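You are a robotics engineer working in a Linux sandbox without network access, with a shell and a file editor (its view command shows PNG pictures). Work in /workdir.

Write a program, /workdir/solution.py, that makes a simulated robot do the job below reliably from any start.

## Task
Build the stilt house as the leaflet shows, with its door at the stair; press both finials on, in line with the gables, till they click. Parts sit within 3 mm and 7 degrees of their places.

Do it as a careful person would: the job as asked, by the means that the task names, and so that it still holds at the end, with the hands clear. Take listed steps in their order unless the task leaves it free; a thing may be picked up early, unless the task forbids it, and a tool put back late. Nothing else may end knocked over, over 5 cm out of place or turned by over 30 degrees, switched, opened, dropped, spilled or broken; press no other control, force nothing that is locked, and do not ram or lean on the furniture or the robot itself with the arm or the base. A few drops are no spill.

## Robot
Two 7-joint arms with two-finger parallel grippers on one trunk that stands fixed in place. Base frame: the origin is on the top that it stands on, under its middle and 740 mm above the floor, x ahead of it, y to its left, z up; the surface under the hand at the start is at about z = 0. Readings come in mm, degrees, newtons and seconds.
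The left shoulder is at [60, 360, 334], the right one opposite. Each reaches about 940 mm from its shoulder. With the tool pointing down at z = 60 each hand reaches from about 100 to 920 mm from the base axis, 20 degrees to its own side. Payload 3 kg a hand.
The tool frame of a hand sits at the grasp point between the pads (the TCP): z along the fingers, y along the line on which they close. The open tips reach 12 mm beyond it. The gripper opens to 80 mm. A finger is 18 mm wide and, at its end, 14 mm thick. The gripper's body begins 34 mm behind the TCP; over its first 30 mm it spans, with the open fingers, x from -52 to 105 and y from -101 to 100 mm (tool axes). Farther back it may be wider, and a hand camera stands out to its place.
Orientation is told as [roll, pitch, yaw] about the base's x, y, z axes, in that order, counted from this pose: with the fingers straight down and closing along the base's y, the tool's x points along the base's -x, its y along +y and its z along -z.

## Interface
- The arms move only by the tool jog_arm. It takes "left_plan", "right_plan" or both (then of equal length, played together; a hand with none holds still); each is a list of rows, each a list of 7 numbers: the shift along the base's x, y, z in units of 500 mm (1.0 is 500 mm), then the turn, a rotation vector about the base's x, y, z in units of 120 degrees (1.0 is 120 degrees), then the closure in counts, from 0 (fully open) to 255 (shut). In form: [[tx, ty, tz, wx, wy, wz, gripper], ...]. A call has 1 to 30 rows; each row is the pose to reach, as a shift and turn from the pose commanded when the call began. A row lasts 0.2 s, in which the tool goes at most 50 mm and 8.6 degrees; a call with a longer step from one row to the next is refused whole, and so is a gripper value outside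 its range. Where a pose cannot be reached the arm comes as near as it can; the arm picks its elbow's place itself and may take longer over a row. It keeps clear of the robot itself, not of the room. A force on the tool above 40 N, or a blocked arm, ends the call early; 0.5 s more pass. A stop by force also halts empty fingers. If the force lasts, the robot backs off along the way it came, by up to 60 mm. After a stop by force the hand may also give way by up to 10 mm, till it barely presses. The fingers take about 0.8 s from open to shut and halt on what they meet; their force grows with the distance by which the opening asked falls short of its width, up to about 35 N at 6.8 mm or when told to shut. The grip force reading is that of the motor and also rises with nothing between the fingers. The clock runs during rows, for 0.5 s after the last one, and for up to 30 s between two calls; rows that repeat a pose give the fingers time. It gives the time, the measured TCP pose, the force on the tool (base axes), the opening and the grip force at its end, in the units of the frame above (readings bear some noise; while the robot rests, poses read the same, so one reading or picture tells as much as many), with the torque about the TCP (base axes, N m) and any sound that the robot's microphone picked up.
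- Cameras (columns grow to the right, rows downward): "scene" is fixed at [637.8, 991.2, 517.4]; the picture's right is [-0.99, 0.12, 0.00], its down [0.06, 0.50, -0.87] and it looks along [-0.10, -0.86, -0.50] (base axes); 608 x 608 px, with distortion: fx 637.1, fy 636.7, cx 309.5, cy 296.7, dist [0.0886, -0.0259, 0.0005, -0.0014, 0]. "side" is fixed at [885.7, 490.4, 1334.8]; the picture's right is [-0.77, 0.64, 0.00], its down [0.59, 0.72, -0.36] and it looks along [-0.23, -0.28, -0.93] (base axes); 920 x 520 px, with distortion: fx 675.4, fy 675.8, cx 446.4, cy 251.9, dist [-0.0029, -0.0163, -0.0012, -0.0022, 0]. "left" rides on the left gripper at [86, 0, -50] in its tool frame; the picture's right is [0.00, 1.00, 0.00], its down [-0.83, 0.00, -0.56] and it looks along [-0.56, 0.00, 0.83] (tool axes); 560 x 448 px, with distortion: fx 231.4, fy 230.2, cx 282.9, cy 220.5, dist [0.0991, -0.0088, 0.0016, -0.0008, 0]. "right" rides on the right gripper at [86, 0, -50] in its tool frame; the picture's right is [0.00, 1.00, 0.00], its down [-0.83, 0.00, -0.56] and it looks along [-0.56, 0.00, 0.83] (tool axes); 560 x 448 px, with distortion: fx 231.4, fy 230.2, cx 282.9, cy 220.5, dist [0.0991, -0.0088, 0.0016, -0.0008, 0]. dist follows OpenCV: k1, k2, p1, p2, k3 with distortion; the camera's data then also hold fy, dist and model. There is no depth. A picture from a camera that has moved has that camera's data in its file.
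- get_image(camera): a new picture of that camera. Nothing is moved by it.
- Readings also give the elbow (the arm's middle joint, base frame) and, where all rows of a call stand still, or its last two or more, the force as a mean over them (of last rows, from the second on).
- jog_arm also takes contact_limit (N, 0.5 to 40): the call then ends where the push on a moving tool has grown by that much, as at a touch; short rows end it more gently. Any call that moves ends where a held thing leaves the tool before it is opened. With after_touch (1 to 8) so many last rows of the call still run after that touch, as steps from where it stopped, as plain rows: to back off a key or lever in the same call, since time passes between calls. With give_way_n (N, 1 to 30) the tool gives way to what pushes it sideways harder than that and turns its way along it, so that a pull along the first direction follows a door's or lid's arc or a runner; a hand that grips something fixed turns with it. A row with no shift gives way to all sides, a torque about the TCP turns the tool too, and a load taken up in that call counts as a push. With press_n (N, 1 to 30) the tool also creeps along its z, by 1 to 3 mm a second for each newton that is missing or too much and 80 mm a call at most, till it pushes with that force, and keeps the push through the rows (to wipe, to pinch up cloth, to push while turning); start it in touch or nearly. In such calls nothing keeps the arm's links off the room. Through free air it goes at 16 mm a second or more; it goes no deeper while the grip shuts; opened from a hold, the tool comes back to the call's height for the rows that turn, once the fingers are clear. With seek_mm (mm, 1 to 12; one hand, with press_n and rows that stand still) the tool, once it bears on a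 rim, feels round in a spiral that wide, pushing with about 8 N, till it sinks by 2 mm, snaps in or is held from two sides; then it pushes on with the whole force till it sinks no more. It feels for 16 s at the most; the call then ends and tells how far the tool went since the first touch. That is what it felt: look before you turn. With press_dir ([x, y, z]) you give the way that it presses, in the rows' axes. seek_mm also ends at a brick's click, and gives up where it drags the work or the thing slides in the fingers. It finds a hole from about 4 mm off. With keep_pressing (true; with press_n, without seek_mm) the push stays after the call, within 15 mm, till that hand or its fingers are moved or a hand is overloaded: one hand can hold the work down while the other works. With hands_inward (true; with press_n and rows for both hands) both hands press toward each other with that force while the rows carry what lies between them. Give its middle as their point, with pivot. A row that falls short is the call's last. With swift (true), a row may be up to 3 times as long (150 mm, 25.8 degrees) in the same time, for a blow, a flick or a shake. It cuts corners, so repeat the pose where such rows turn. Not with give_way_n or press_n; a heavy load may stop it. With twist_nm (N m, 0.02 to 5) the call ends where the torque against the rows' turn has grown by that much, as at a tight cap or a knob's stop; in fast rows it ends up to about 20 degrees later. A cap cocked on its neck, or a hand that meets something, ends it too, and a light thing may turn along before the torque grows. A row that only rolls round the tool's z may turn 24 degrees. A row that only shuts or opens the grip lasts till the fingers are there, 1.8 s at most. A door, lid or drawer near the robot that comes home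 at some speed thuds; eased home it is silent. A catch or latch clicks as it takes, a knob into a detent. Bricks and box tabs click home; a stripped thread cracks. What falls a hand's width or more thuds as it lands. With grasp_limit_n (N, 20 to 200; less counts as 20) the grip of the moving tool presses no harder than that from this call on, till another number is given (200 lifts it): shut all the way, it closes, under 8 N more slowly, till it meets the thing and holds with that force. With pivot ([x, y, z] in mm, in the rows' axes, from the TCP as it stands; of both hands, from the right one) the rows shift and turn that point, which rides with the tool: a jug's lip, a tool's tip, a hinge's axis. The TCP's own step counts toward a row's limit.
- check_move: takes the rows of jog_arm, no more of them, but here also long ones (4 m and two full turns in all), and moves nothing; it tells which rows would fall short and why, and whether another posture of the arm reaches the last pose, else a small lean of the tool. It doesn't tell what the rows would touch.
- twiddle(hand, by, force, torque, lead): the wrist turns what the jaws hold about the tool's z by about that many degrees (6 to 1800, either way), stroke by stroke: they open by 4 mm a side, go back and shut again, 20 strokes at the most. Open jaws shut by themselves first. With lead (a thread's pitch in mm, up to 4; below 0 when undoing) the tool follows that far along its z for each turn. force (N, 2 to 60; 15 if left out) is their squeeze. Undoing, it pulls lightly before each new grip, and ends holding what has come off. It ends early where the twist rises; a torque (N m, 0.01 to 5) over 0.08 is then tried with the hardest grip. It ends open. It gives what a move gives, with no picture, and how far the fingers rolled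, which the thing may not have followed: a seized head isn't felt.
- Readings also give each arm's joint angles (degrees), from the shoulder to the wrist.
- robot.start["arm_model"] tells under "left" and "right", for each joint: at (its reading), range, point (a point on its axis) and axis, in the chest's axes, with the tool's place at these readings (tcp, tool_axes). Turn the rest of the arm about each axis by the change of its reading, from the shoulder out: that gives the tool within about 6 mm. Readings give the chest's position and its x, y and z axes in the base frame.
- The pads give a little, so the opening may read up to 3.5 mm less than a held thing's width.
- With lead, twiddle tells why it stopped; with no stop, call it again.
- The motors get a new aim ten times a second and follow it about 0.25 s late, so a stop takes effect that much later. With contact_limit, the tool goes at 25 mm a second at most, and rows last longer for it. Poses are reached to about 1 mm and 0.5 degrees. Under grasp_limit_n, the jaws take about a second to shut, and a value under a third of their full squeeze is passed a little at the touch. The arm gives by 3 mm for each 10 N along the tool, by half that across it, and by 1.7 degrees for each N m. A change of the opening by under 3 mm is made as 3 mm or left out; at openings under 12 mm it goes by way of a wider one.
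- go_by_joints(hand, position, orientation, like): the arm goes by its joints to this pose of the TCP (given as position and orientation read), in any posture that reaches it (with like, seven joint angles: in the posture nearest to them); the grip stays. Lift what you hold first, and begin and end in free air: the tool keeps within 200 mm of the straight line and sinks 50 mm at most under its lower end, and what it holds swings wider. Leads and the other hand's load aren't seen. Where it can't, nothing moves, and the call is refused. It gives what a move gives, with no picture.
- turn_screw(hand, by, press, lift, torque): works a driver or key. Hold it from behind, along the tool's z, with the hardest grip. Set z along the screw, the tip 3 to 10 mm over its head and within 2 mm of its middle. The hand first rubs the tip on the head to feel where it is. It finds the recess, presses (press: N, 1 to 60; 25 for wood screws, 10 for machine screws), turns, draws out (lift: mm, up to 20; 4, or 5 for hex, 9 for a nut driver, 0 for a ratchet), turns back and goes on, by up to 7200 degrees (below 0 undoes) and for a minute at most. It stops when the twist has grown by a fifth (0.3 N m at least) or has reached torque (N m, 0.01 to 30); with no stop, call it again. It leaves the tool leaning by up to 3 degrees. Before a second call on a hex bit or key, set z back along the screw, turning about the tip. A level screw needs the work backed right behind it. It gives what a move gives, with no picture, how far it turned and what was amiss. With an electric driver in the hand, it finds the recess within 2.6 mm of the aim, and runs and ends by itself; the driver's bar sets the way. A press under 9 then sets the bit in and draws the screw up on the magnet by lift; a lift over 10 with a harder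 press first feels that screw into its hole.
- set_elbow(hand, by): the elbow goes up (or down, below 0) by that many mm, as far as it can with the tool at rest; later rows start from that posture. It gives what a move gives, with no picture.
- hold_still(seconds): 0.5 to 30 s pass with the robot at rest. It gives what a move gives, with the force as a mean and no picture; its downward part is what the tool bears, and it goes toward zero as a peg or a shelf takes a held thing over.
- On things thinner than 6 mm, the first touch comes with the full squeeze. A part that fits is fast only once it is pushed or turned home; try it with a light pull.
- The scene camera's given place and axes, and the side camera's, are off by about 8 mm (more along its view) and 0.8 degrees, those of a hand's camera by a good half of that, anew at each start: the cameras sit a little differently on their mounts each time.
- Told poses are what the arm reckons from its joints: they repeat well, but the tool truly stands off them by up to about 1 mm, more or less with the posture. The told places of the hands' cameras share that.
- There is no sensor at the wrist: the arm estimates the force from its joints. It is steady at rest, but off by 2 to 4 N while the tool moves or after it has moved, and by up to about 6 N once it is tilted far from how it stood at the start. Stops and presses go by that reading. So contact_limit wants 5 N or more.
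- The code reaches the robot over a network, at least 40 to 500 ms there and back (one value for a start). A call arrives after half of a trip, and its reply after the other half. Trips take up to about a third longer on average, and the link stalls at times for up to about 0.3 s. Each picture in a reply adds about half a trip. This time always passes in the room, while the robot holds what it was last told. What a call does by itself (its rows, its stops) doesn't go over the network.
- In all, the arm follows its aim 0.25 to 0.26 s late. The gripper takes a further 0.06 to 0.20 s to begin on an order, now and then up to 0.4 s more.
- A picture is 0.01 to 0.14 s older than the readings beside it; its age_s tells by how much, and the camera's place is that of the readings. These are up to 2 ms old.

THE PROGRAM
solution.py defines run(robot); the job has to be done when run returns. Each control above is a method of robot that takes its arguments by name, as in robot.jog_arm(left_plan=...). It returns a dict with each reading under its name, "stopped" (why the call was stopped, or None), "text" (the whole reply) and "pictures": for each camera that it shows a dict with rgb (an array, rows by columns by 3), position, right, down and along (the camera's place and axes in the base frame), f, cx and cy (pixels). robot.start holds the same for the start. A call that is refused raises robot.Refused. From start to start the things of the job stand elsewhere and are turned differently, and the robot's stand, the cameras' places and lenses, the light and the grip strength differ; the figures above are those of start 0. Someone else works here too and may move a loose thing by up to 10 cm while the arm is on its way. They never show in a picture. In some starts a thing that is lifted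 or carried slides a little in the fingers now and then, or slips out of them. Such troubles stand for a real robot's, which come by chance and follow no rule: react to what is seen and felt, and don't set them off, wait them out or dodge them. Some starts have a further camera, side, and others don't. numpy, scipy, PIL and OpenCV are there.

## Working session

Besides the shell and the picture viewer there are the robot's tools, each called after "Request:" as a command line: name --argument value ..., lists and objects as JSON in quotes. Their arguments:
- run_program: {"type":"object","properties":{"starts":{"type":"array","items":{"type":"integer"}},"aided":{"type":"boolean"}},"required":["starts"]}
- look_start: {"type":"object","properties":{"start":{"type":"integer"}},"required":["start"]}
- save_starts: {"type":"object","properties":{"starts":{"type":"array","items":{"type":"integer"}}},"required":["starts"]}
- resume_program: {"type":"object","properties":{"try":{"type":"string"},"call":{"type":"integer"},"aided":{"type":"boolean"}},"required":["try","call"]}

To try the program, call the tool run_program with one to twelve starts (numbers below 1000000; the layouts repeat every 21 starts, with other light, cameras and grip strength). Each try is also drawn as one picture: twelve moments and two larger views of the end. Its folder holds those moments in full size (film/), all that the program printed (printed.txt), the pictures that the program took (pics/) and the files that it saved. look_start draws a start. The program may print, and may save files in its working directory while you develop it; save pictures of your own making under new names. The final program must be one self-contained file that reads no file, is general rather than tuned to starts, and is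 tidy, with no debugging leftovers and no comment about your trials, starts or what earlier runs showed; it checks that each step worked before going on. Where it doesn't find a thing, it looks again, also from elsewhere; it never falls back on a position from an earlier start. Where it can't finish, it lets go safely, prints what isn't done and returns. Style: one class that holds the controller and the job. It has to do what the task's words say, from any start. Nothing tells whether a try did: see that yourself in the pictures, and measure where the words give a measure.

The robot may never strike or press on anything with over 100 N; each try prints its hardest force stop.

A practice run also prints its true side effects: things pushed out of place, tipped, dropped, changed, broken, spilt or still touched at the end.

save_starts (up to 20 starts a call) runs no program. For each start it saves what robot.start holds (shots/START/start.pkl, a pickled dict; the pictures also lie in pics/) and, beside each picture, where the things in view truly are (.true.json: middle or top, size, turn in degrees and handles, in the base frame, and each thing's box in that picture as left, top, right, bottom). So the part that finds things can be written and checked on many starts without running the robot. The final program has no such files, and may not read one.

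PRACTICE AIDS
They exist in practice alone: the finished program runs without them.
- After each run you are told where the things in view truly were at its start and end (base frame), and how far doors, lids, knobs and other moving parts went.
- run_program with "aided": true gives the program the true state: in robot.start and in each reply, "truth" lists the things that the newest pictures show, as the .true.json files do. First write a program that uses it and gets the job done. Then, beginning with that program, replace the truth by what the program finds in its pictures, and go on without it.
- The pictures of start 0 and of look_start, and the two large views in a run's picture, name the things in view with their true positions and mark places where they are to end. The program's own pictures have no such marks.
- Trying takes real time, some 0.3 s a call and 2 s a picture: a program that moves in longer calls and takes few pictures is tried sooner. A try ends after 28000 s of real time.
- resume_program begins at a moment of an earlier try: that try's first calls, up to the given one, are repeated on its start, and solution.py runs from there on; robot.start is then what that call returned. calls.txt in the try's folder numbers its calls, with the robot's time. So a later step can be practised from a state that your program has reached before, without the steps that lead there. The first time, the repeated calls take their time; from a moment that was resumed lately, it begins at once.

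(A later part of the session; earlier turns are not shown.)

View /workdir/runs/058_start262/film.png

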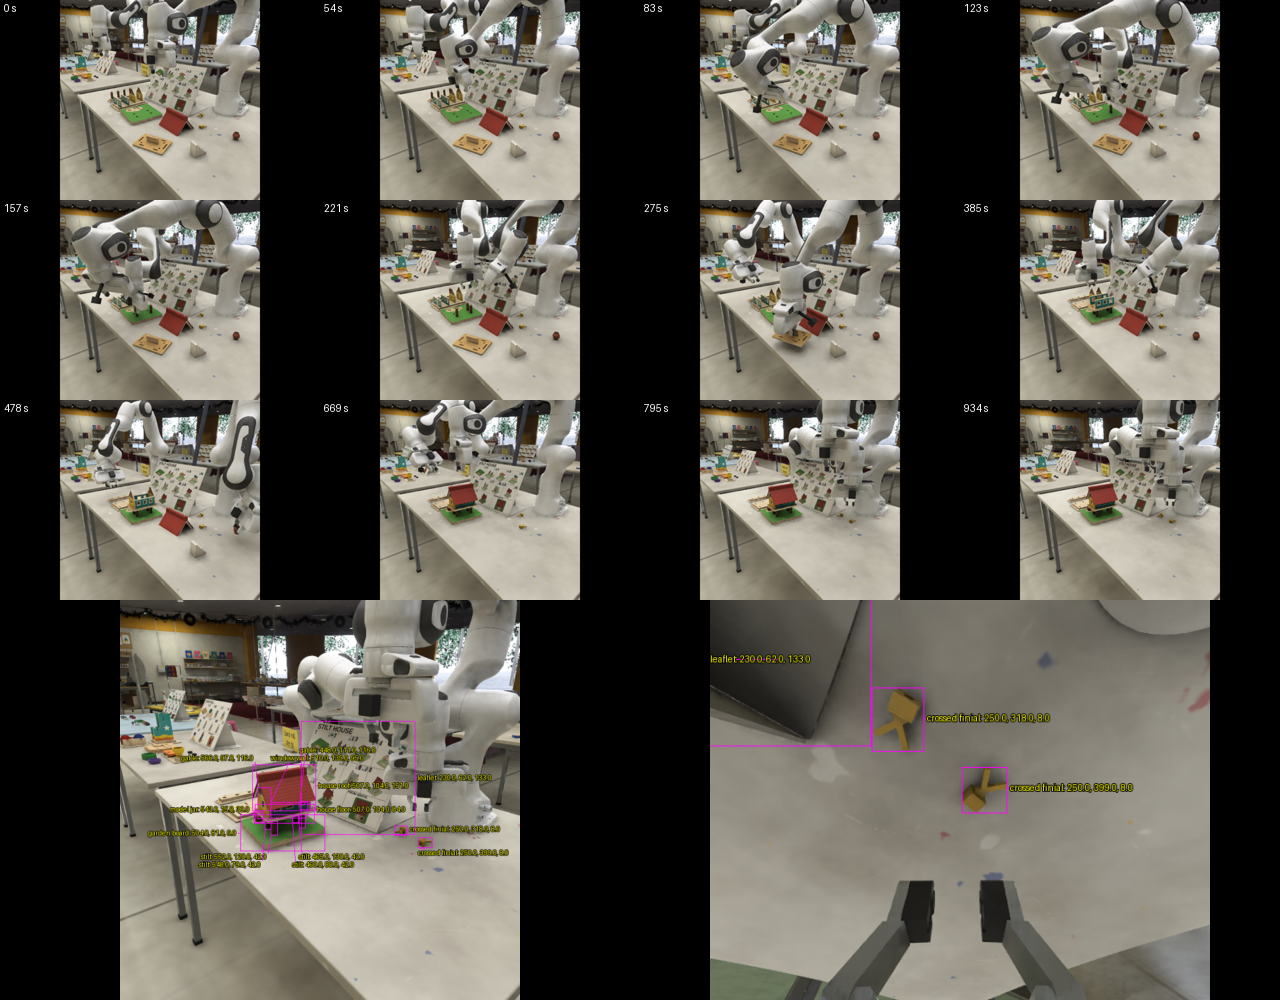

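```bash
cd /workdir; ls runs/058_start262; tail -n 32 runs/058_start262/calls.txt | cut -c1-220; cat dev/logs.py | head -60; ls /tmp/m*.py
```

```text
calls.txt
film
film.png
pics
printed.txt
solution.py
370 751.1 s jog_arm
371 759.2 s jog_arm
372 763.7 s jog_arm
373 771.7 s jog_arm
374 776.2 s jog_arm
375 783.3 s jog_arm
376 787.3 s jog_arm
377 794.7 s jog_arm
378 798.5 s jog_arm
379 806.4 s jog_arm
380 810.6 s jog_arm
381 817.8 s jog_arm
382 822.0 s jog_arm
383 830.0 s jog_arm
384 834.5 s jog_arm
385 842.3 s jog_arm
386 846.1 s jog_arm
387 853.7 s jog_arm
388 858.1 s jog_arm
389 866.0 s jog_arm
390 870.0 s jog_arm
391 877.8 s jog_arm
392 882.1 s jog_arm
393 890.4 s jog_arm
394 894.7 s jog_arm
395 902.4 s jog_arm
396 906.7 s jog_arm
397 913.7 s jog_arm
398 917.7 s jog_arm
399 925.5 s jog_arm
400 929.9 s jog_arm
401 934.1 s jog_arm
def _fill(s, seat, *a, **k): checkpoint(s, f'{s.robot.n}'); print(f'== {seat.kind} {seat.number} @call {s.robot.n} t={s.robot.clock:.0f}')
wrap('work_on', before=_fill)
def _find(s, r, c, kind, views, rests, near=None, level=True):
    print(f'{kind[:6]} {r[1]:.2f}', r[0] and s.middle(r[0]).round().astype(int), end='; ') if not near else print(f'   find level={level} {r[1]:.2f}', r[0] and (s.middle(r[0]).round(), r[0].pose[:3, 2].round(2).tolist()))
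wrap('find', _find)
wrap('take_stock', lambda s, r, c: print('\neyes', *[dd(s, np.eye(4), a.eye) for a in s.arms.values()]))
wrap('search_about', lambda s, r, *a, **k: setattr(s, 'm', r))
wrap('approach', before=lambda s, r: print(' plan', f'{r.arm.name} c{r.cost:.0f} w{r.grasp.width} lean {s.lean(r.pick.low.tool,(0,0,-1)):.0f}/{s.lean(r.place.low.tool,(0,0,-1)):.0f} open {r.pick.low.opening:.0f}/{r.place.low.opening:.0f}'))
wrap('confirm', lambda s, r, c, t, *a: print(f' [{s.robot.n}] confirm m{s.m:.2f}', dd(s, c, t.pose)), lambda s, t, *a: t.pose)
def _load(s, r, c, arm, views, base=None):
    m = s.m; s.merit(arm.load, views); print(f' [{s.robot.n}] load m{m:.2f}/{s.m:.2f} s{r[1]:.0f}', dd(s, c[0], arm.grasp), 'base', base and dd(s, c[1], base.pose), 'vis', [int(s.visible_edges(v, arm.load, s.things)[3].sum()) for v in views])
wrap('measure_load', _load, lambda s, arm, views, base=None: (arm.grasp, base and base.pose))
wrap('lower', lambda s, r, c, arm, goal, *a: print(f' lower {r:.1f} F', arm.force, 'off', s.difference(goal, arm.tool @ arm.grasp)[0]))
wrap('rub_in', lambda s, r, c, arm, h, radius: print(f'  rub {radius} {h:.1f} -> {r:.1f}'))
wrap('put_down', lambda s, r, c, plan: print(' put down', plan.pose[:3, 3]))
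wrap('check_seat', lambda s, r, c, arm, t: print(f' [{s.robot.n}] seat m{s.m:.2f}', dd(s, t.seat.base.pose @ t.seat.pose @ min(t.shape.twins, key=lambda w: abs(s.twist(t.seat.base.pose @ t.seat.pose @ w, t.pose))), t.pose)))
wrap('jog', lambda s, r, c, arm, poses, **k: k.get('press_n', 0) > 3 and print(f' press {k["press_n"]} F', arm.force, (arm.tool - c)[:3, 3], arm.opening, s.clicked, 'z %.1f' % c[2, 3]), lambda s, arm, *a, **k: arm.tool)
def _miss(s, t): print(f' [{s.robot.n}] MISS {t.kind} by {sys._getframe(2).f_code.co_name} m{getattr(s, "m", 0):.2f} at', s.middle(t), 'held' if s.holder(t) else '')
wrap('miss', before=_miss)
wrap('find_missing', before=lambda s: s.missing and checkpoint(s, f'{s.robot.n}'))
wrap('best_place', lambda s, r, c, t, views, d: print(f'  [{s.robot.n}] best place {t.kind} m{r[1]:.2f} views {len(views)}', s.middle(r[0]), r[0].pose[:3, 2].round(2).tolist()))
wrap('inspect', before=lambda s: print(f'== inspect @call {s.robot.n} t={s.robot.clock:.0f}'))
wrap('check_things', before=lambda s, things, views: print('  check', *[f'{t.kind[:4]} {s.merit(t, views):.2f}/{sum(s.visible_edges(v, t, s.things)[3].sum() for v in views):.0f}' for t in things]))

def _arm_drop(s, r, c, t, plan):
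    if not isinstance(s.robot, Rec): return
    if not hasattr(s, 'dice'): s.dice = np.random.default_rng(int(abs(s.start0['left_position'][0]) * 10) + globals().get('SEED', 0)); s.dropped = []
    s.robot.fuse = None
    if plan.grasp.width != 4 and s.dice.random() < globals().get('DROPS', {}).get(t.kind, 0) and len(s.dropped) < globals().get('MOST', 99) and (t.kind not in s.dropped or globals().get('AGAIN')):
        s.dropped.append(t.kind); s.robot.fuse = [plan.arm.name, s.dice.uniform(30, 300), plan.grasp.width]
wrap('grip', _arm_drop)
wrap('measure_roof', lambda s, r, c, *a: print('  roof slip', s.of_kind('roof')[0].seat and s.roof_slip()))

wrap('hand_over', before=lambda s, p: print(f' [{s.robot.n}] hand over {p.first.arm.name} w{p.first.grasp.width:.0f} > w{p.second.grasp.width:.0f}'))
wrap('drag', before=lambda s, t, p: print('  hook z', p.pick.low.tool[2, 3]) or print(f' [{s.robot.n}] drag {t.kind} from', s.middle(t), 'by', (p.place.low.tool - p.pick.low.tool)[:3, 3]))
def go_on(s):
    s.things += s.missing; s.missing = []; s.seats = s.make_seats(); s.make_seats = lambda: s.seats
    for _ in range(globals().get('STEPS', 1)):
        seat = s.open_seats()[0]
        while any(x is seat for x in s.open_seats()): s.work_on(s.open_seats()[0])
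/tmp/m.py
/tmp/m1.py
/tmp/m2.py
/tmp/m3.py
```

```bash
cd /workdir; dev/build.sh dev ""; sed -n 340,372p runs/058_start262/calls.txt | tr '\n' ';'
```

```text
340 654.5 s jog_arm;341 657.2 s jog_arm;342 658.2 s jog_arm;343 660.8 s jog_arm;344 660.8 s get_image;345 660.9 s get_image;346 669.3 s jog_arm;347 670.7 s go_by_joints;348 673.9 s jog_arm;349 673.9 s get_image;350 675.4 s jog_arm;351 676.8 s go_by_joints;352 678.8 s jog_arm;353 680.6 s go_by_joints;354 683.8 s jog_arm;355 683.9 s get_image;356 686.7 s jog_arm;357 686.8 s get_image;358 688.8 s jog_arm;359 688.9 s get_image;360 691.8 s go_by_joints;361 696.0 s jog_arm;362 703.6 s jog_arm;363 709.4 s jog_arm;364 713.6 s jog_arm;365 721.1 s jog_arm;366 725.5 s jog_arm;367 734.0 s jog_arm;368 738.5 s jog_arm;369 746.6 s jog_arm;370 751.1 s jog_arm;371 759.2 s jog_arm;372 763.7 s jog_arm;
```

Request:
run_program --starts '[262]'

```text
start 262: the program ran to its end; ended at 944 s after 505 calls; force stops 0; side effects: none; picture: runs/059_start262/film.png
truly, at the start (base frame, mm): garden board middle [504.0, 81.0, 9.0], turned -6.0 degrees; stilt middle [542.0, -245.0, 42.0], turned 90.0 degrees; stilt middle [494.0, -245.0, 42.0], turned 90.0 degrees; stilt middle [446.0, -245.0, 42.0], turned 90.0 degrees; stilt middle [398.0, -245.0, 42.0], turned 90.0 degrees; house floor middle [618.0, 364.0, 18.0], turned -66.0 degrees; window wall middle [508.0, -110.0, 37.0], turned 90.0 degrees; door wall middle [563.0, -110.0, 37.0], turned 90.0 degrees; gable middle [453.0, -110.0, 58.0], turned 90.0 degrees; gable middle [398.0, -110.0, 58.0], turned 90.0 degrees; tiled stair middle [514.0, 526.0, 29.0], turned -100.0 degrees; model jar middle [304.0, 561.0, 17.0], turned 26.0 degrees; house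 roof middle [436.0, 314.0, 45.0], turned 90.0 degrees; crossed finial middle [250.0, 318.0, 8.0], turned 12.0 degrees; crossed finial middle [339.0, 406.0, 8.0], turned 176.0 degrees; leaflet middle [230.0, 62.0, 133.0], turned 94.0 degrees
truly, at the end (base frame, mm): garden board middle [500.0, 81.0, 9.0], turned -5.0 degrees; stilt middle [460.0, 129.0, 42.0], turned 85.0 degrees; stilt middle [548.0, 121.0, 41.0], turned 85.0 degrees; stilt middle [456.0, 87.0, 42.0], turned 175.0 degrees; stilt middle [544.0, 79.0, 42.0], turned 175.0 degrees; house floor middle [502.0, 104.0, 84.0], turned -5.0 degrees; window wall middle [506.0, 139.0, 95.0], turned 175.0 degrees; door wall middle [499.0, 69.0, 95.0], turned 175.0 degrees; gable middle [443.0, 109.0, 116.0], turned 85.0 degrees; gable middle [561.0, 99.0, 116.0], turned 85.0 degrees; tiled stair middle [495.0, 28.0, 42.0], turned -5.0 degrees; model jar middle [541.0, 14.0, 30.0], turned -163.0 degrees; house roof middle [503.0, 104.0, 151.0], turned 175.0 degrees; crossed finial middle [560.0, 99.0, 205.0], turned -5.0 degrees; crossed finial middle [447.0, 109.0, 205.0], turned 175.0 degrees
Trying again: the stilt is not seen in its seat.
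END clock 944 cpu 132 real 1095 calls 505
MISHAPS [('stilt', 1)] OPEN []
```

```bash
cd /workdir; cat > /tmp/m4.py <<'E'
def run(robot):
    rep = robot.hold_still(seconds=0.5)
    pickle.dump({k: v for k, v in {**robot.start, **rep}.items() if k != 'pictures'}, open('stuck.pkl', 'wb'))
    for h in ('left', 'right'): _print(h, rep[h + '_position'], rep[h + '_orientation'], rep[h + '_joint angles'], rep[h + '_gripper_width'])
E
dev/build.sh dev /tmp/m4.py; tail -n 30 runs/059_start262/log.txt | cut -c1-160
```

```text
  roof slip [-0.  0.  0.]
 [437] seat m0.69 [-0.1  0.2  0. ] [0.5 0.1 0.1]
== finial 13 @call 437 t=815
 plan left c318 w19.927800709301273 lean 50/50 open 40/36
 [442] confirm m0.79 [-0.3  0.4  0. ] [-0.   0.   0.3]
 [449] load m0.63/0.60 s2 [-0.8  0.8  0.8] [ 0.1 -2.2  0.6] base None vis [112]
   [451] jog_arm stopped=stopped in row 9 (left hand): the force on the tool changed by as much as was asked; the commanded pose now lies on the row's line, as 
 lower 1.3 F [ 0.  -2.3  0.6] off [0.6 0.5 1.3]
 put down [525.2 398.6   8. ]
 plan left c92 w16 lean 40/50 open 36/32
 [456] confirm m0.85 [0.6 0.4 0.1] [-0.  -0.  -0.1]
 [466] load m0.71/0.77 s1 [ 0.5  0.5 -0.9] [-0.3  0.9  0.1] base [ 0.2  0.  -0. ] [0.1 0.  0. ] vis [162, 103]
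 [469] load m0.72/0.72 s0 [-0.1 -0.1  0.1] [0.2 0.1 0. ] base [0.2 0.  0. ] [ 0.  -0.1  0. ] vis [162, 98]
 lower -0.3 F [ 0.6 -0.4 -1.9] off [ 0.4  0.3 -0.3]
  roof slip [ 0.8 -0.1 -0. ]
 [475] seat m0.52 [-0.2 -0.1  2. ] [ 0.1 -0.6 61.2]
== finial 13 @call 475 t=880
 plan left c3 w4 lean 1/0 open 24/20
  roof slip [ 0.6 -0.1 -0. ]
 [481] seat m0.68 [-0.3 -0.   1.5] [ 0.8  0.3 62. ]
 press 8 F [0.3 2.  7.7] [ 0.4 -1.4 -0.3] 3.8 False z 216.5
 press 12 F [ 0.2 -1.2 11.9] [ 0.2  0.6 -0.5] 3.8 False z 216.2
   [488] jog_arm stopped=None heard: snap
 press 16 F [-0.5  0.2 15.9] [-0.7  0.1 -1. ] 3.8 True z 215.7
  roof slip [ 0.1 -0.  -0. ]
 [492] seat m0.68 [0.  0.2 0.1] [ 0.1 -0.1  0.2]
== inspect @call 492 t=913
  check boar 0.69/839 wind 0.04/28 door 0.00/0 gabl 0.37/163 gabl 0.30/183 stil 0.11/5 stil 0.14/5 roof 0.82/949 floo 0.41/383 jar 0.53/162 fini 0.64/322 fini 0
END clock 944 cpu 132 real 1095 calls 505
MISHAPS [('stilt', 1)] OPEN []
```

Request:
resume_program --try "058_start262" --call 364

```text
start 262: the program ran to its end; ended at 715 s after 1 calls; force stops 0; side effects: none; picture: runs/060_start262/film.png
truly, at the start (base frame, mm): garden board middle [504.0, 81.0, 9.0], turned -6.0 degrees; stilt middle [542.0, -245.0, 42.0], turned 90.0 degrees; stilt middle [494.0, -245.0, 42.0], turned 90.0 degrees; stilt middle [446.0, -245.0, 42.0], turned 90.0 degrees; stilt middle [398.0, -245.0, 42.0], turned 90.0 degrees; house floor middle [618.0, 364.0, 18.0], turned -66.0 degrees; window wall middle [508.0, -110.0, 37.0], turned 90.0 degrees; door wall middle [563.0, -110.0, 37.0], turned 90.0 degrees; gable middle [453.0, -110.0, 58.0], turned 90.0 degrees; gable middle [398.0, -110.0, 58.0], turned 90.0 degrees; tiled stair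 middle [514.0, 526.0, 29.0], turned -100.0 degrees; model jar middle [304.0, 561.0, 17.0], turned 26.0 degrees; house roof middle [436.0, 314.0, 45.0], turned 90.0 degrees; crossed finial middle [250.0, 318.0, 8.0], turned 12.0 degrees; crossed finial middle [339.0, 406.0, 8.0], turned 176.0 degrees; leaflet middle [230.0, 62.0, 133.0], turned 94.0 degrees
truly, at the end (base frame, mm): garden board middle [504.0, 81.0, 9.0], turned -6.0 degrees; stilt middle [465.0, 130.0, 42.0], turned 84.0 degrees; stilt middle [552.0, 120.0, 42.0], turned -96.0 degrees; stilt middle [460.0, 88.0, 42.0], turned -6.0 degrees; stilt middle [548.0, 79.0, 42.0], turned 174.0 degrees; house floor middle [507.0, 104.0, 84.0], turned -7.0 degrees; window wall middle [510.0, 139.0, 95.0], turned 173.0 degrees; door wall middle [503.0, 69.0, 95.0], turned -7.0 degrees; gable middle [448.0, 111.0, 116.0], turned 84.0 degrees; gable middle [566.0, 97.0, 116.0], turned 84.0 degrees; tiled stair middle [498.0, 28.0, 42.0], turned -6.0 degrees; model jar middle [543.0, 15.0, 30.0], turned -165.0 degrees; house roof middle [507.0, 104.0, 151.0], turned 173.0 degrees; crossed finial middle [250.0, 318.0, 8.0], turned 12.0 degrees; crossed finial middle [250.0, 399.0, 8.0], turned -180.0 degrees; leaflet middle [230.0, 62.0, 133.0], turned 94.0 degrees
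left [479.9, 439.6, 320.1] [0.2, 0.0, 0.2] [-10.5, -20.1, -0.2, 141.8, -0.3, 58.1, -10.3] 39.5
right [264.3, 384.9, 109.0] [0.2, 2.1, 42.0] [53.6, 65.6, 38.3, 57.9, -36.0, 68.6, 45.6] 20.9
```

```bash
cd /workdir; dev/build.sh final; cd dev; cat > t39.py <<'E'
"""the state in which the right arm did not get away"""
import sys,glob; sys.path.insert(0,'/workdir/dev')
from rp import *
def stuck():
    cps=sorted(glob.glob('/workdir/runs/059_start262/cp_*.pkl'),key=lambda f:int(f.split('_')[-1][:-4]))
    for f in cps:
        b=from_cp(f)
        if sum(bool(t.seat) for t in b.things)==12: break
    rep=pickle.load(open(glob.glob('/workdir/runs/060_start262/stuck.pkl')[0],'rb'))
    for a in b.arms.values(): a.load=None; a.vain=[]
    b.note_readings(rep); return b
if __name__=='__main__':
    b=stuck(); r=b.arms['right']; l=b.arms['left']; T=b.standing()
    print([(t.kind,b.middle(t).round()) for t in T if t.kind in('leaflet','finial')])
    print('gap',b.gap(r),'hand',b.hand_gap(r.tool,r.opening,T),'link',b.link_gap(r,T),'arms',b.gap_between(r,l),'leeway',b.leeway(r,r.joints)); print(r.limits.tolist())
    for corners in b.porches(r,b.PORCH_HEIGHTS):
        st=r; out=[]
        for c in corners:
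            poses=b.arc(st,st.tool,c,b.twist(st.tool,c)); way=list(b.following(st,poses)); run=b.clear_run(st,poses,b.gap)
            out.append((c[:3,3].round().tolist(),len(poses),len(way),len(run),[round(b.gap(w)) for w in way]))
            if len(run)<len(poses): break
            st=run[-1]
        print(out)
    goal=b.stance(r,b.pose((480,-440,320))@b.TOOL_DOWN); print('route',bool(b.route(r,goal)))
E
python t39.py
```

```text
[('leaflet', array([230.,  63., 132.])), ('finial', array([251., 319.,   8.])), ('finial', array([339., 406.,   8.]))]
gap 17.75476440331805 hand 22.031841430543494 link 17.75476440331805 arms 52.40177388130593 leeway 33.400000000000006
[[-164.0, 164.0], [-99.0, 99.0], [-164.0, 164.0], [6.0, 174.0], [-164.0, 164.0], [-33.0, 179.0], [-209.0, 119.0]]
[([265.0, 385.0, 170.0], 2, 2, 0, [10, 5])]
[([265.0, 385.0, 170.0], 2, 2, 0, [10, 5])]
[([219.0, 218.0, 170.0], 5, 5, 0, [-5, -26, -35, -29, -13])]
[([265.0, 385.0, 240.0], 3, 3, 0, [7, 4, -10])]
[([265.0, 385.0, 240.0], 3, 3, 0, [7, 4, -10])]
[([219.0, 218.0, 240.0], 5, 5, 0, [-11, -35, -42, -32, -17])]
[([265.0, 385.0, 310.0], 5, 5, 0, [8, 4, -2, -34, -59])]
[([265.0, 385.0, 310.0], 5, 5, 0, [8, 4, -2, -34, -59])]
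[([219.0, 218.0, 310.0], 6, 6, 0, [-11, -33, -42, -40, -31, -15])]
[([265.0, 385.0, 390.0], 7, 5, 0, [8, 4, -2, -34, -59])]
[([265.0, 385.0, 390.0], 7, 5, 0, [8, 4, -2, -34, -59])]
[([219.0, 218.0, 390.0], 8, 8, 0, [-6, -25, -36, -40, -38, -28, -11, 16])]
route False
```

```bash
cd /workdir/dev; cat > t40.py <<'E'
from t39 import *
b=stuck(); r=b.arms['right']; l=b.arms['left']; T=b.standing()
for st in b.following(r,b.line(r.tool,b.raised(r.tool,280),30)):
    print(st.tool[2,3].round(),'hand %.0f link %.0f arms %.0f'%(b.hand_gap(st.tool,st.opening,T),b.link_gap(st,T),b.gap_between(st,l)),st.joints.round())
print('porch',b.has_porch(r,T))
goal=b.stance(r,b.pose((480,-440,320))@b.TOOL_DOWN)
for x,y in ((480, 440), (420, 540), (560, 380), (330, 700),(500,750),(200,850)):
    st=b.stance(l,b.pose((x,y,320))@b.TOOL_DOWN)
    if not st: print(x,y,'none'); continue
    keep=l.tool,l.joints; go=bool(b.route(l,st)); l.tool,l.joints=st.tool,st.joints; print(x,y,'left gets there',go,'right route',bool(b.route(r,goal))); l.tool,l.joints=keep
E
python t40.py; cd ..; ls runs/058_start262/pics | tail -n 22 | tr '\n' ' '; python - <<'E'
import json,glob
for f in sorted(glob.glob('/workdir/runs/058_start262/pics/*.json'))[-9:]:
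    d=json.load(open(f)); print(f[-16:],[round(x) for x in d['position']],[round(x,2) for x in d['along']])
E
```

```text
137.0 hand 11 link 40 arms 51 [ 53.  63.  39.  58. -35.  71.  45.]
165.0 hand 5 link 82 arms 38 [ 53.  61.  40.  57. -35.  73.  45.]
193.0 hand 4 link 96 arms 26 [ 53.  60.  40.  56. -34.  76.  45.]
221.0 hand -1 link 103 arms 8 [ 54.  58.  41.  54. -33.  79.  44.]
249.0 hand -3 link 108 arms -17 [ 54.  58.  41.  51. -33.  82.  44.]
277.0 hand -4 link 107 arms -40 [ 56.  58.  41.  46. -32.  86.  43.]
305.0 hand -3 link 103 arms -57 [ 59.  58.  41.  39. -32.  91.  41.]
porch False
480 440 left gets there True right route False
420 540 left gets there True right route False
560 380 left gets there True right route False
330 700 left gets there True right route False
500 750 left gets there True right route False
200 850 left gets there True right route False
369_left.json 369_left.png 380_left.json 380_left.png 381_right.json 381_right.png 383_left.json 383_left.png 384_right.json 384_right.png 389_left.json 389_left.png 390_right.json 390_right.png 395_left.json 395_left.png 401_left.json 401_left.png 403_left.json 403_left.png 405_left.json 405_left.png s/381_right.json [608, -173, 234] [-0.33, 0.92, -0.21]
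cs/383_left.json [421, 114, 253] [0.55, -0.06, -0.83]
s/384_right.json [608, -173, 234] [-0.33, 0.92, -0.21]
cs/389_left.json [421, 114, 333] [0.56, -0.06, -0.83]
s/390_right.json [608, -173, 234] [-0.33, 0.92, -0.21]
cs/395_left.json [272, 410, 109] [0.41, -0.03, -0.91]
cs/401_left.json [300, 624, 286] [0.12, -0.66, -0.74]
cs/403_left.json [547, 482, 286] [-0.63, -0.23, -0.74]
cs/405_left.json [449, 597, 286] [-0.34, -0.58, -0.74]
```

```bash
cd /workdir/dev; cat > e.py <<'E'
from ed import *
sub('p3','vain=[], view=None, closure=0,','vain=[], trail=[], view=None, closure=0,')
method('p7','try_travel','''    def try_travel(self, arm, goal):
        """Takes an arm to a stance if there is a clear way. Tells whether it got there."""
        legs = goal and self.route(arm, goal)
        if not legs:
            return False
        trail = [each.tool for leg in legs for each in leg][::-1]
        arrived = all((leg is legs[0] or self.change_posture(arm, leg[0].joints))
                      and self.jog(arm, self.paced(arm, [each.tool for each in leg])) for leg in legs)
        arm.trail = trail if arrived else []
        return arrived

    def retreat(self, arm):
        """Takes an arm a few steps back along the way that it came, if that is clear. Tells whether."""
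        way = arm.trail and self.leg(arm, arm.trail[:4], self.gap)
        if not way:
            return False
        arm.trail = arm.trail[4:]
        return self.jog(arm, self.paced(arm, [each.tool for each in way]))
''')
sub('p7','''        """Takes an arm up and out to its own side, if it can be, clear of some stances of the other."""
''','''        """Takes an arm up and out to its own side, if it can be, clear of some stances of the other.

        From a nook that no usual way leads out of, it first backs out as it came in.
        """
''')
sub('p7','''        return any(self.try_travel(arm, stance) for stance in stances)
''','''        return (any(self.try_travel(arm, stance) for stance in stances)
                or (self.retreat(arm) and self.park(arm, *others)))
''')
E
PYTHONPATH=. python e.py; ./build.sh final; cat > t41.py <<'E'
"""arms sent to close views all over the table: do they get back?"""
from t39 import *
import fake
from multiprocessing import Pool
def parked(b):
    for a in b.arms.values():
        a.load=None; st=b.stance(a,b.pose((480,np.sign(a.points[0,1])*440,320))@b.TOOL_DOWN); a.tool,a.joints=st.tool,st.joints; a.trail=[]; a.vain=[]
def go(seed):
    b=stuck(); log=[]; fake.faked(b,log); b.width=0; rng=np.random.default_rng(seed); out=[]; ret=b.retreat; n=[0]
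    def r(a): n[0]+=1; return ret(a)
    b.retreat=r
    places=[(250,399,8),(250,318,8)]*3+[(*rng.uniform((230,-350),(420,550)),8) for _ in range(10)]
    for p in places:
        for a in b.arms.values():
            for h in rng.permutation([0,80,160,-70,120,40,-35,200])[:3]:
                parked(b); n[0]=0; d,dip=((172,60),(270,65))[rng.random()<.3]
                if b.look_from(a,np.array(p),d,-np.sign(a.points[0,1])*h,dip):
                    at=a.tool[:3,3].round(); ok=b.park(a); out.append((bool(ok),n[0],a.name,at))
    return out,log
if __name__=='__main__':
    with Pool(2) as P: R=P.map(go,range(4))
    O=sum((r[0] for r in R),[]); print(len(O),'views; stuck',sum(not o[0] for o in O),'needed retreat',sum(o[1]>0 for o in O)); print([o for o in O if o[1]]); print([l for r in R for l in r[1]])
E
export OMP_NUM_THREADS=1 OPENBLAS_NUM_THREADS=1; time timeout 500 python t41.py
```

```text
51 views; stuck 0 needed retreat 0
[]
[]
real	0m20.071s
user	0m38.324s
sys	0m0.120s
```

```bash
cd /workdir; cat > /tmp/m4.py <<'E'
def run(robot):
    rep = robot.start
    _print(rep['stopped']); _print(rep['text'][:1500])
E
dev/build.sh dev /tmp/m4.py
```

```text
(no output)
```

Request:
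resume_program --try "058_start262" --call 362

```text
start 262: the program ran to its end; ended at 704 s after 0 calls; force stops 0; side effects: none; picture: runs/061_start262/film.png
truly, at the start (base frame, mm): garden board middle [504.0, 81.0, 9.0], turned -6.0 degrees; stilt middle [542.0, -245.0, 42.0], turned 90.0 degrees; stilt middle [494.0, -245.0, 42.0], turned 90.0 degrees; stilt middle [446.0, -245.0, 42.0], turned 90.0 degrees; stilt middle [398.0, -245.0, 42.0], turned 90.0 degrees; house floor middle [618.0, 364.0, 18.0], turned -66.0 degrees; window wall middle [508.0, -110.0, 37.0], turned 90.0 degrees; door wall middle [563.0, -110.0, 37.0], turned 90.0 degrees; gable middle [453.0, -110.0, 58.0], turned 90.0 degrees; gable middle [398.0, -110.0, 58.0], turned 90.0 degrees; tiled stair middle [514.0, 526.0, 29.0], turned -100.0 degrees; model jar middle [304.0, 561.0, 17.0], turned 26.0 degrees; house roof middle [436.0, 314.0, 45.0], turned 90.0 degrees; crossed finial middle [250.0, 318.0, 8.0], turned 12.0 degrees; crossed finial middle [339.0, 406.0, 8.0], turned 176.0 degrees; leaflet middle [230.0, 62.0, 133.0], turned 94.0 degrees
truly, at the end (base frame, mm): garden board middle [504.0, 81.0, 9.0], turned -6.0 degrees; stilt middle [465.0, 130.0, 42.0], turned 84.0 degrees; stilt middle [552.0, 120.0, 42.0], turned -96.0 degrees; stilt middle [460.0, 88.0, 42.0], turned -6.0 degrees; stilt middle [548.0, 79.0, 42.0], turned 174.0 degrees; house floor middle [507.0, 104.0, 84.0], turned -7.0 degrees; window wall middle [510.0, 139.0, 95.0], turned 173.0 degrees; door wall middle [503.0, 69.0, 95.0], turned -7.0 degrees; gable middle [448.0, 111.0, 116.0], turned 84.0 degrees; gable middle [566.0, 97.0, 116.0], turned 84.0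 degrees; tiled stair middle [498.0, 28.0, 42.0], turned -6.0 degrees; model jar middle [543.0, 15.0, 30.0], turned -165.0 degrees; house roof middle [507.0, 104.0, 151.0], turned 173.0 degrees; crossed finial middle [250.0, 318.0, 8.0], turned 12.0 degrees; crossed finial middle [250.0, 399.0, 8.0], turned -180.0 degrees; leaflet middle [230.0, 62.0, 133.0], turned 94.0 degrees
None
clock: 703.6
left_position: [479.6, 440.0, 320.2]
left_orientation: [0.3, -0.1, 0.2]
left_wrist_force: [1.8, 0.2, 0.6]
left_torque: [-0.2, 0.34, -0.07]
left_gripper_width: 35.7
left_grip_force: 0.0
left_joint angles: [-10.5, -20.1, -0.2, 141.9, -0.4, 58.1, -10.3]
left_elbow: [29.0, 354.9, 659.0]
right_position: [264.4, 384.9, 109.0]
right_orientation: [0.0, 2.1, 41.9]
right_wrist_force: [-0.8, 0.0, -3.7]
right_torque: [-0.22, 0.04, -0.11]
right_gripper_width: 20.9
right_grip_force: 0.2
right_joint angles: [53.7, 65.7, 38.3, 57.6, -36.0, 68.9, 45.7]
right_elbow: [205.3, -75.9, 404.9]
right hand out of reach, approached as far as the arm can: row 20 (row 20: the arm would meet the other arm; short by 22.0 mm and 3.0 degrees)
right joints allow a turn about the tool's z of: [0.0, -260.0]
chest position: [-0.0, 0.0, 334.0]
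chest axes: [[1.0, 0.0001, 0.0], [-0.0001, 1.0, 0.0], [0.0, 0.0, 1.0]]
```

```bash
cd /workdir; dev/build.sh final; cat runs/061_start262/printed.txt | cut -c1-600
```

```text
None
clock: 703.6
left_position: [479.6, 440.0, 320.2]
left_orientation: [0.3, -0.1, 0.2]
left_wrist_force: [1.8, 0.2, 0.6]
left_torque: [-0.2, 0.34, -0.07]
left_gripper_width: 35.7
left_grip_force: 0.0
left_joint angles: [-10.5, -20.1, -0.2, 141.9, -0.4, 58.1, -10.3]
left_elbow: [29.0, 354.9, 659.0]
right_position: [264.4, 384.9, 109.0]
right_orientation: [0.0, 2.1, 41.9]
right_wrist_force: [-0.8, 0.0, -3.7]
right_torque: [-0.22, 0.04, -0.11]
right_gripper_width: 20.9
right_grip_force: 0.2
right_joint angles: [53.7, 65.7, 38.3, 57.6, -36.0, 68.9, 45.7]
right_elbow: [205.3, -75.9, 404.9]
right hand out of reach, approached as far as the arm can: row 20 (row 20: the arm would meet the other arm; short by 22.0 mm and 3.0 degrees)
right joints allow a turn about the tool's z of: [0.0, -260.0]
chest position: [-0.0, 0.0, 334.0]
chest axes: [[1.0, 0.0001, 0.0], [-0.0001, 1.0, 0.0], [0.0, 0.0, 1.0]]
```

```bash
cd /workdir/dev; cat > e.py <<'E'
from ed import *
sub('p7','''        trail = [each.tool for leg in legs for each in leg][::-1]
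''','''        poses = [each.tool for leg in legs for each in leg]
''')
sub('p7','''        arm.trail = trail if arrived else []
''','''        arm.trail = poses[:norm(poses - arm.tool, axis=(1, 2)).argmin()][::-1]
''')
E
PYTHONPATH=. python e.py; ./build.sh final; cat > t42.py <<'E'
from t41 import *
import itertools
def go(k):
    b=stuck(); goal=b.arms['right'].tool.copy(); log=[]; fake.faked(b,log); b.width=0; r=b.arms['right']; out=[]
    ret=b.retreat; n=[0]
    def rr(a): n[0]+=1; return ret(a)
    b.retreat=rr; jog=b.jog
    for p,h,start in list(itertools.product([(250,399,8),(250,380,8),(270,410,8),(250,430,8)],[0,80,160,-70,120,40,-35,200],(0,1)))[k::2]:
        parked(b); n[0]=0; b.jog=jog
        if start:
            st=b.stance(r,b.view_pose((443,109,205),300,110,12)); r.tool,r.joints=st.tool,st.joints
        st=b.stance(r,b.view_pose(np.array(p),172,h,60))
        if not(st and b.gap_to_things(st,b.standing())>24): continue
        def cut(arm,poses,**kw):
            d=[norm((q-goal)[:,3]) for q in poses]
            if d and min(d)<30: jog(arm,poses[:int(np.argmin(d))+1]); return False
            return jog(arm,poses,**kw)
        b.jog=cut; t0=r.tool; got=b.try_travel(r,st); b.jog=jog
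        if r.tool is not t0:
            at=r.tool[:3,3].round(); ok=b.park(r); out.append(f'{p} h{h} s{start} porch {b.has_porch(st,b.standing())} arrived {got} at {at} parked {ok} retreats {n[0]}')
    return out+log
if __name__=='__main__':
    with Pool(2) as P: print(*sum(P.map(go,range(2)),[]),sep='\n')
E
export OMP_NUM_THREADS=1 OPENBLAS_NUM_THREADS=1; time timeout 500 python t42.py
```

```text
(250, 399, 8) h40 s1 porch False arrived False at [279. 372. 114.] parked True retreats 1
real	0m9.647s
user	0m14.587s
sys	0m0.144s
```

```bash
cd /workdir/dev; cat > t43.py <<'E'
from t41 import *
def go(seed):
    b=stuck(); rng=np.random.default_rng(seed); n=m=0; L=[]; parked(b)
    for _ in range(60):
        p=np.array([*rng.uniform((230,-350),(750,600)),rng.choice((8,30))])
        for a in b.arms.values():
            for h in [0,80,160,-70,120,40,-35,200]:
                st=b.stance(a,b.view_pose(p,172,-np.sign(a.points[0,1])*h,60))
                if st and b.gap_to_things(st,b.standing())>24:
                    n+=1
                    if not b.has_porch(st,b.standing()): m+=1; L.append((a.name,st.tool[:3,3].round().tolist()))
    return n,m,L
if __name__=='__main__':
    with Pool(2) as P: print(*P.map(go,range(4)),sep='\n')
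E
export OMP_NUM_THREADS=1 OPENBLAS_NUM_THREADS=1; time timeout 500 python t43.py
```

```text
(367, 0, [])
(379, 0, [])
(347, 2, [('left', [282.0, -310.0, 101.0]), ('left', [282.0, -345.0, 101.0])])
(406, 0, [])
real	0m14.675s
user	0m28.250s
sys	0m0.189s
```

```bash
cd /workdir/dev; cat > e.py <<'E'
from ed import *
sub('p7','''        return (any(self.try_travel(arm, stance) for stance in stances)
                or (self.retreat(arm) and self.park(arm, *others)))
''','''        for _ in range(4):
            if any(self.try_travel(arm, stance) for stance in stances) or not self.retreat(arm):
                return
''')
sub('p7','''"""Takes an arm a few steps back along the way that it came, if that is clear. Tells whether."""''','''"""Takes an arm a few steps back the way that it came, if that is clear. Tells whether it went."""''')
sub('p90','''        """A view of a point from there, or None if the hand does not get there."""
        stance = self.stance(arm, self.view_pose(target, distance, heading, dip))
        roomy = stance and self.gap_to_things(stance, self.standing()) > 24
''','''        """A view of a point from there, or None if the hand does not get there and away again."""
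        stance, things = self.stance(arm, self.view_pose(target, distance, heading, dip)), self.standing()
        roomy = stance and self.gap_to_things(stance, things) > 24 and self.has_porch(stance, things)
''')
sub('p0',"an arm's model, joints and tool, with its load; a stance is an arm as it would stand","an arm's model, joints and tool, its load and its trail; a stance is an arm as it would stand")
E
PYTHONPATH=. python e.py; ./build.sh final; grep -n "self.park(" ../solution.py | cut -c1-100; sed -i 's/ok=b.park(r);/b.park(r); ok=r.tool[:3,3].round();/' t42.py; export OMP_NUM_THREADS=1 OPENBLAS_NUM_THREADS=1; python t42.py; awk 'length>110' ../solution.py; timeout 540 ./ff.sh > /tmp/ff2.out; grep -c FAIL /tmp/ff2.out; wc -l < /tmp/ff2.out; diff <(sort -n /tmp/ff.out | cut -d' ' -f1,3-) <(sort -n /tmp/ff2.out | cut -d' ' -f1,3-) | cut -c1-200 | head
```

```text
1336:                self.park(aside, *[goal] * (aside is not arm))
1820:        self.park(watcher, *stances)
1854:            self.park(arm)
1941:            self.park(arm)
2241:        self.park(taker)
2660:                self.park(arm)
(250, 399, 8) h40 s1 porch False arrived False at [279. 372. 114.] parked [ 480. -440.  320.] retreats 1
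0
21
```

```bash
cd /workdir; dev/build.sh final; cp solution.py /tmp/final_062.py; rm -rf /tmp/src_062; cp -r src /tmp/src_062; grep -c -E "open\(|pickle|truth|import os|exec\(|harness" solution.py
```

```text
0
```

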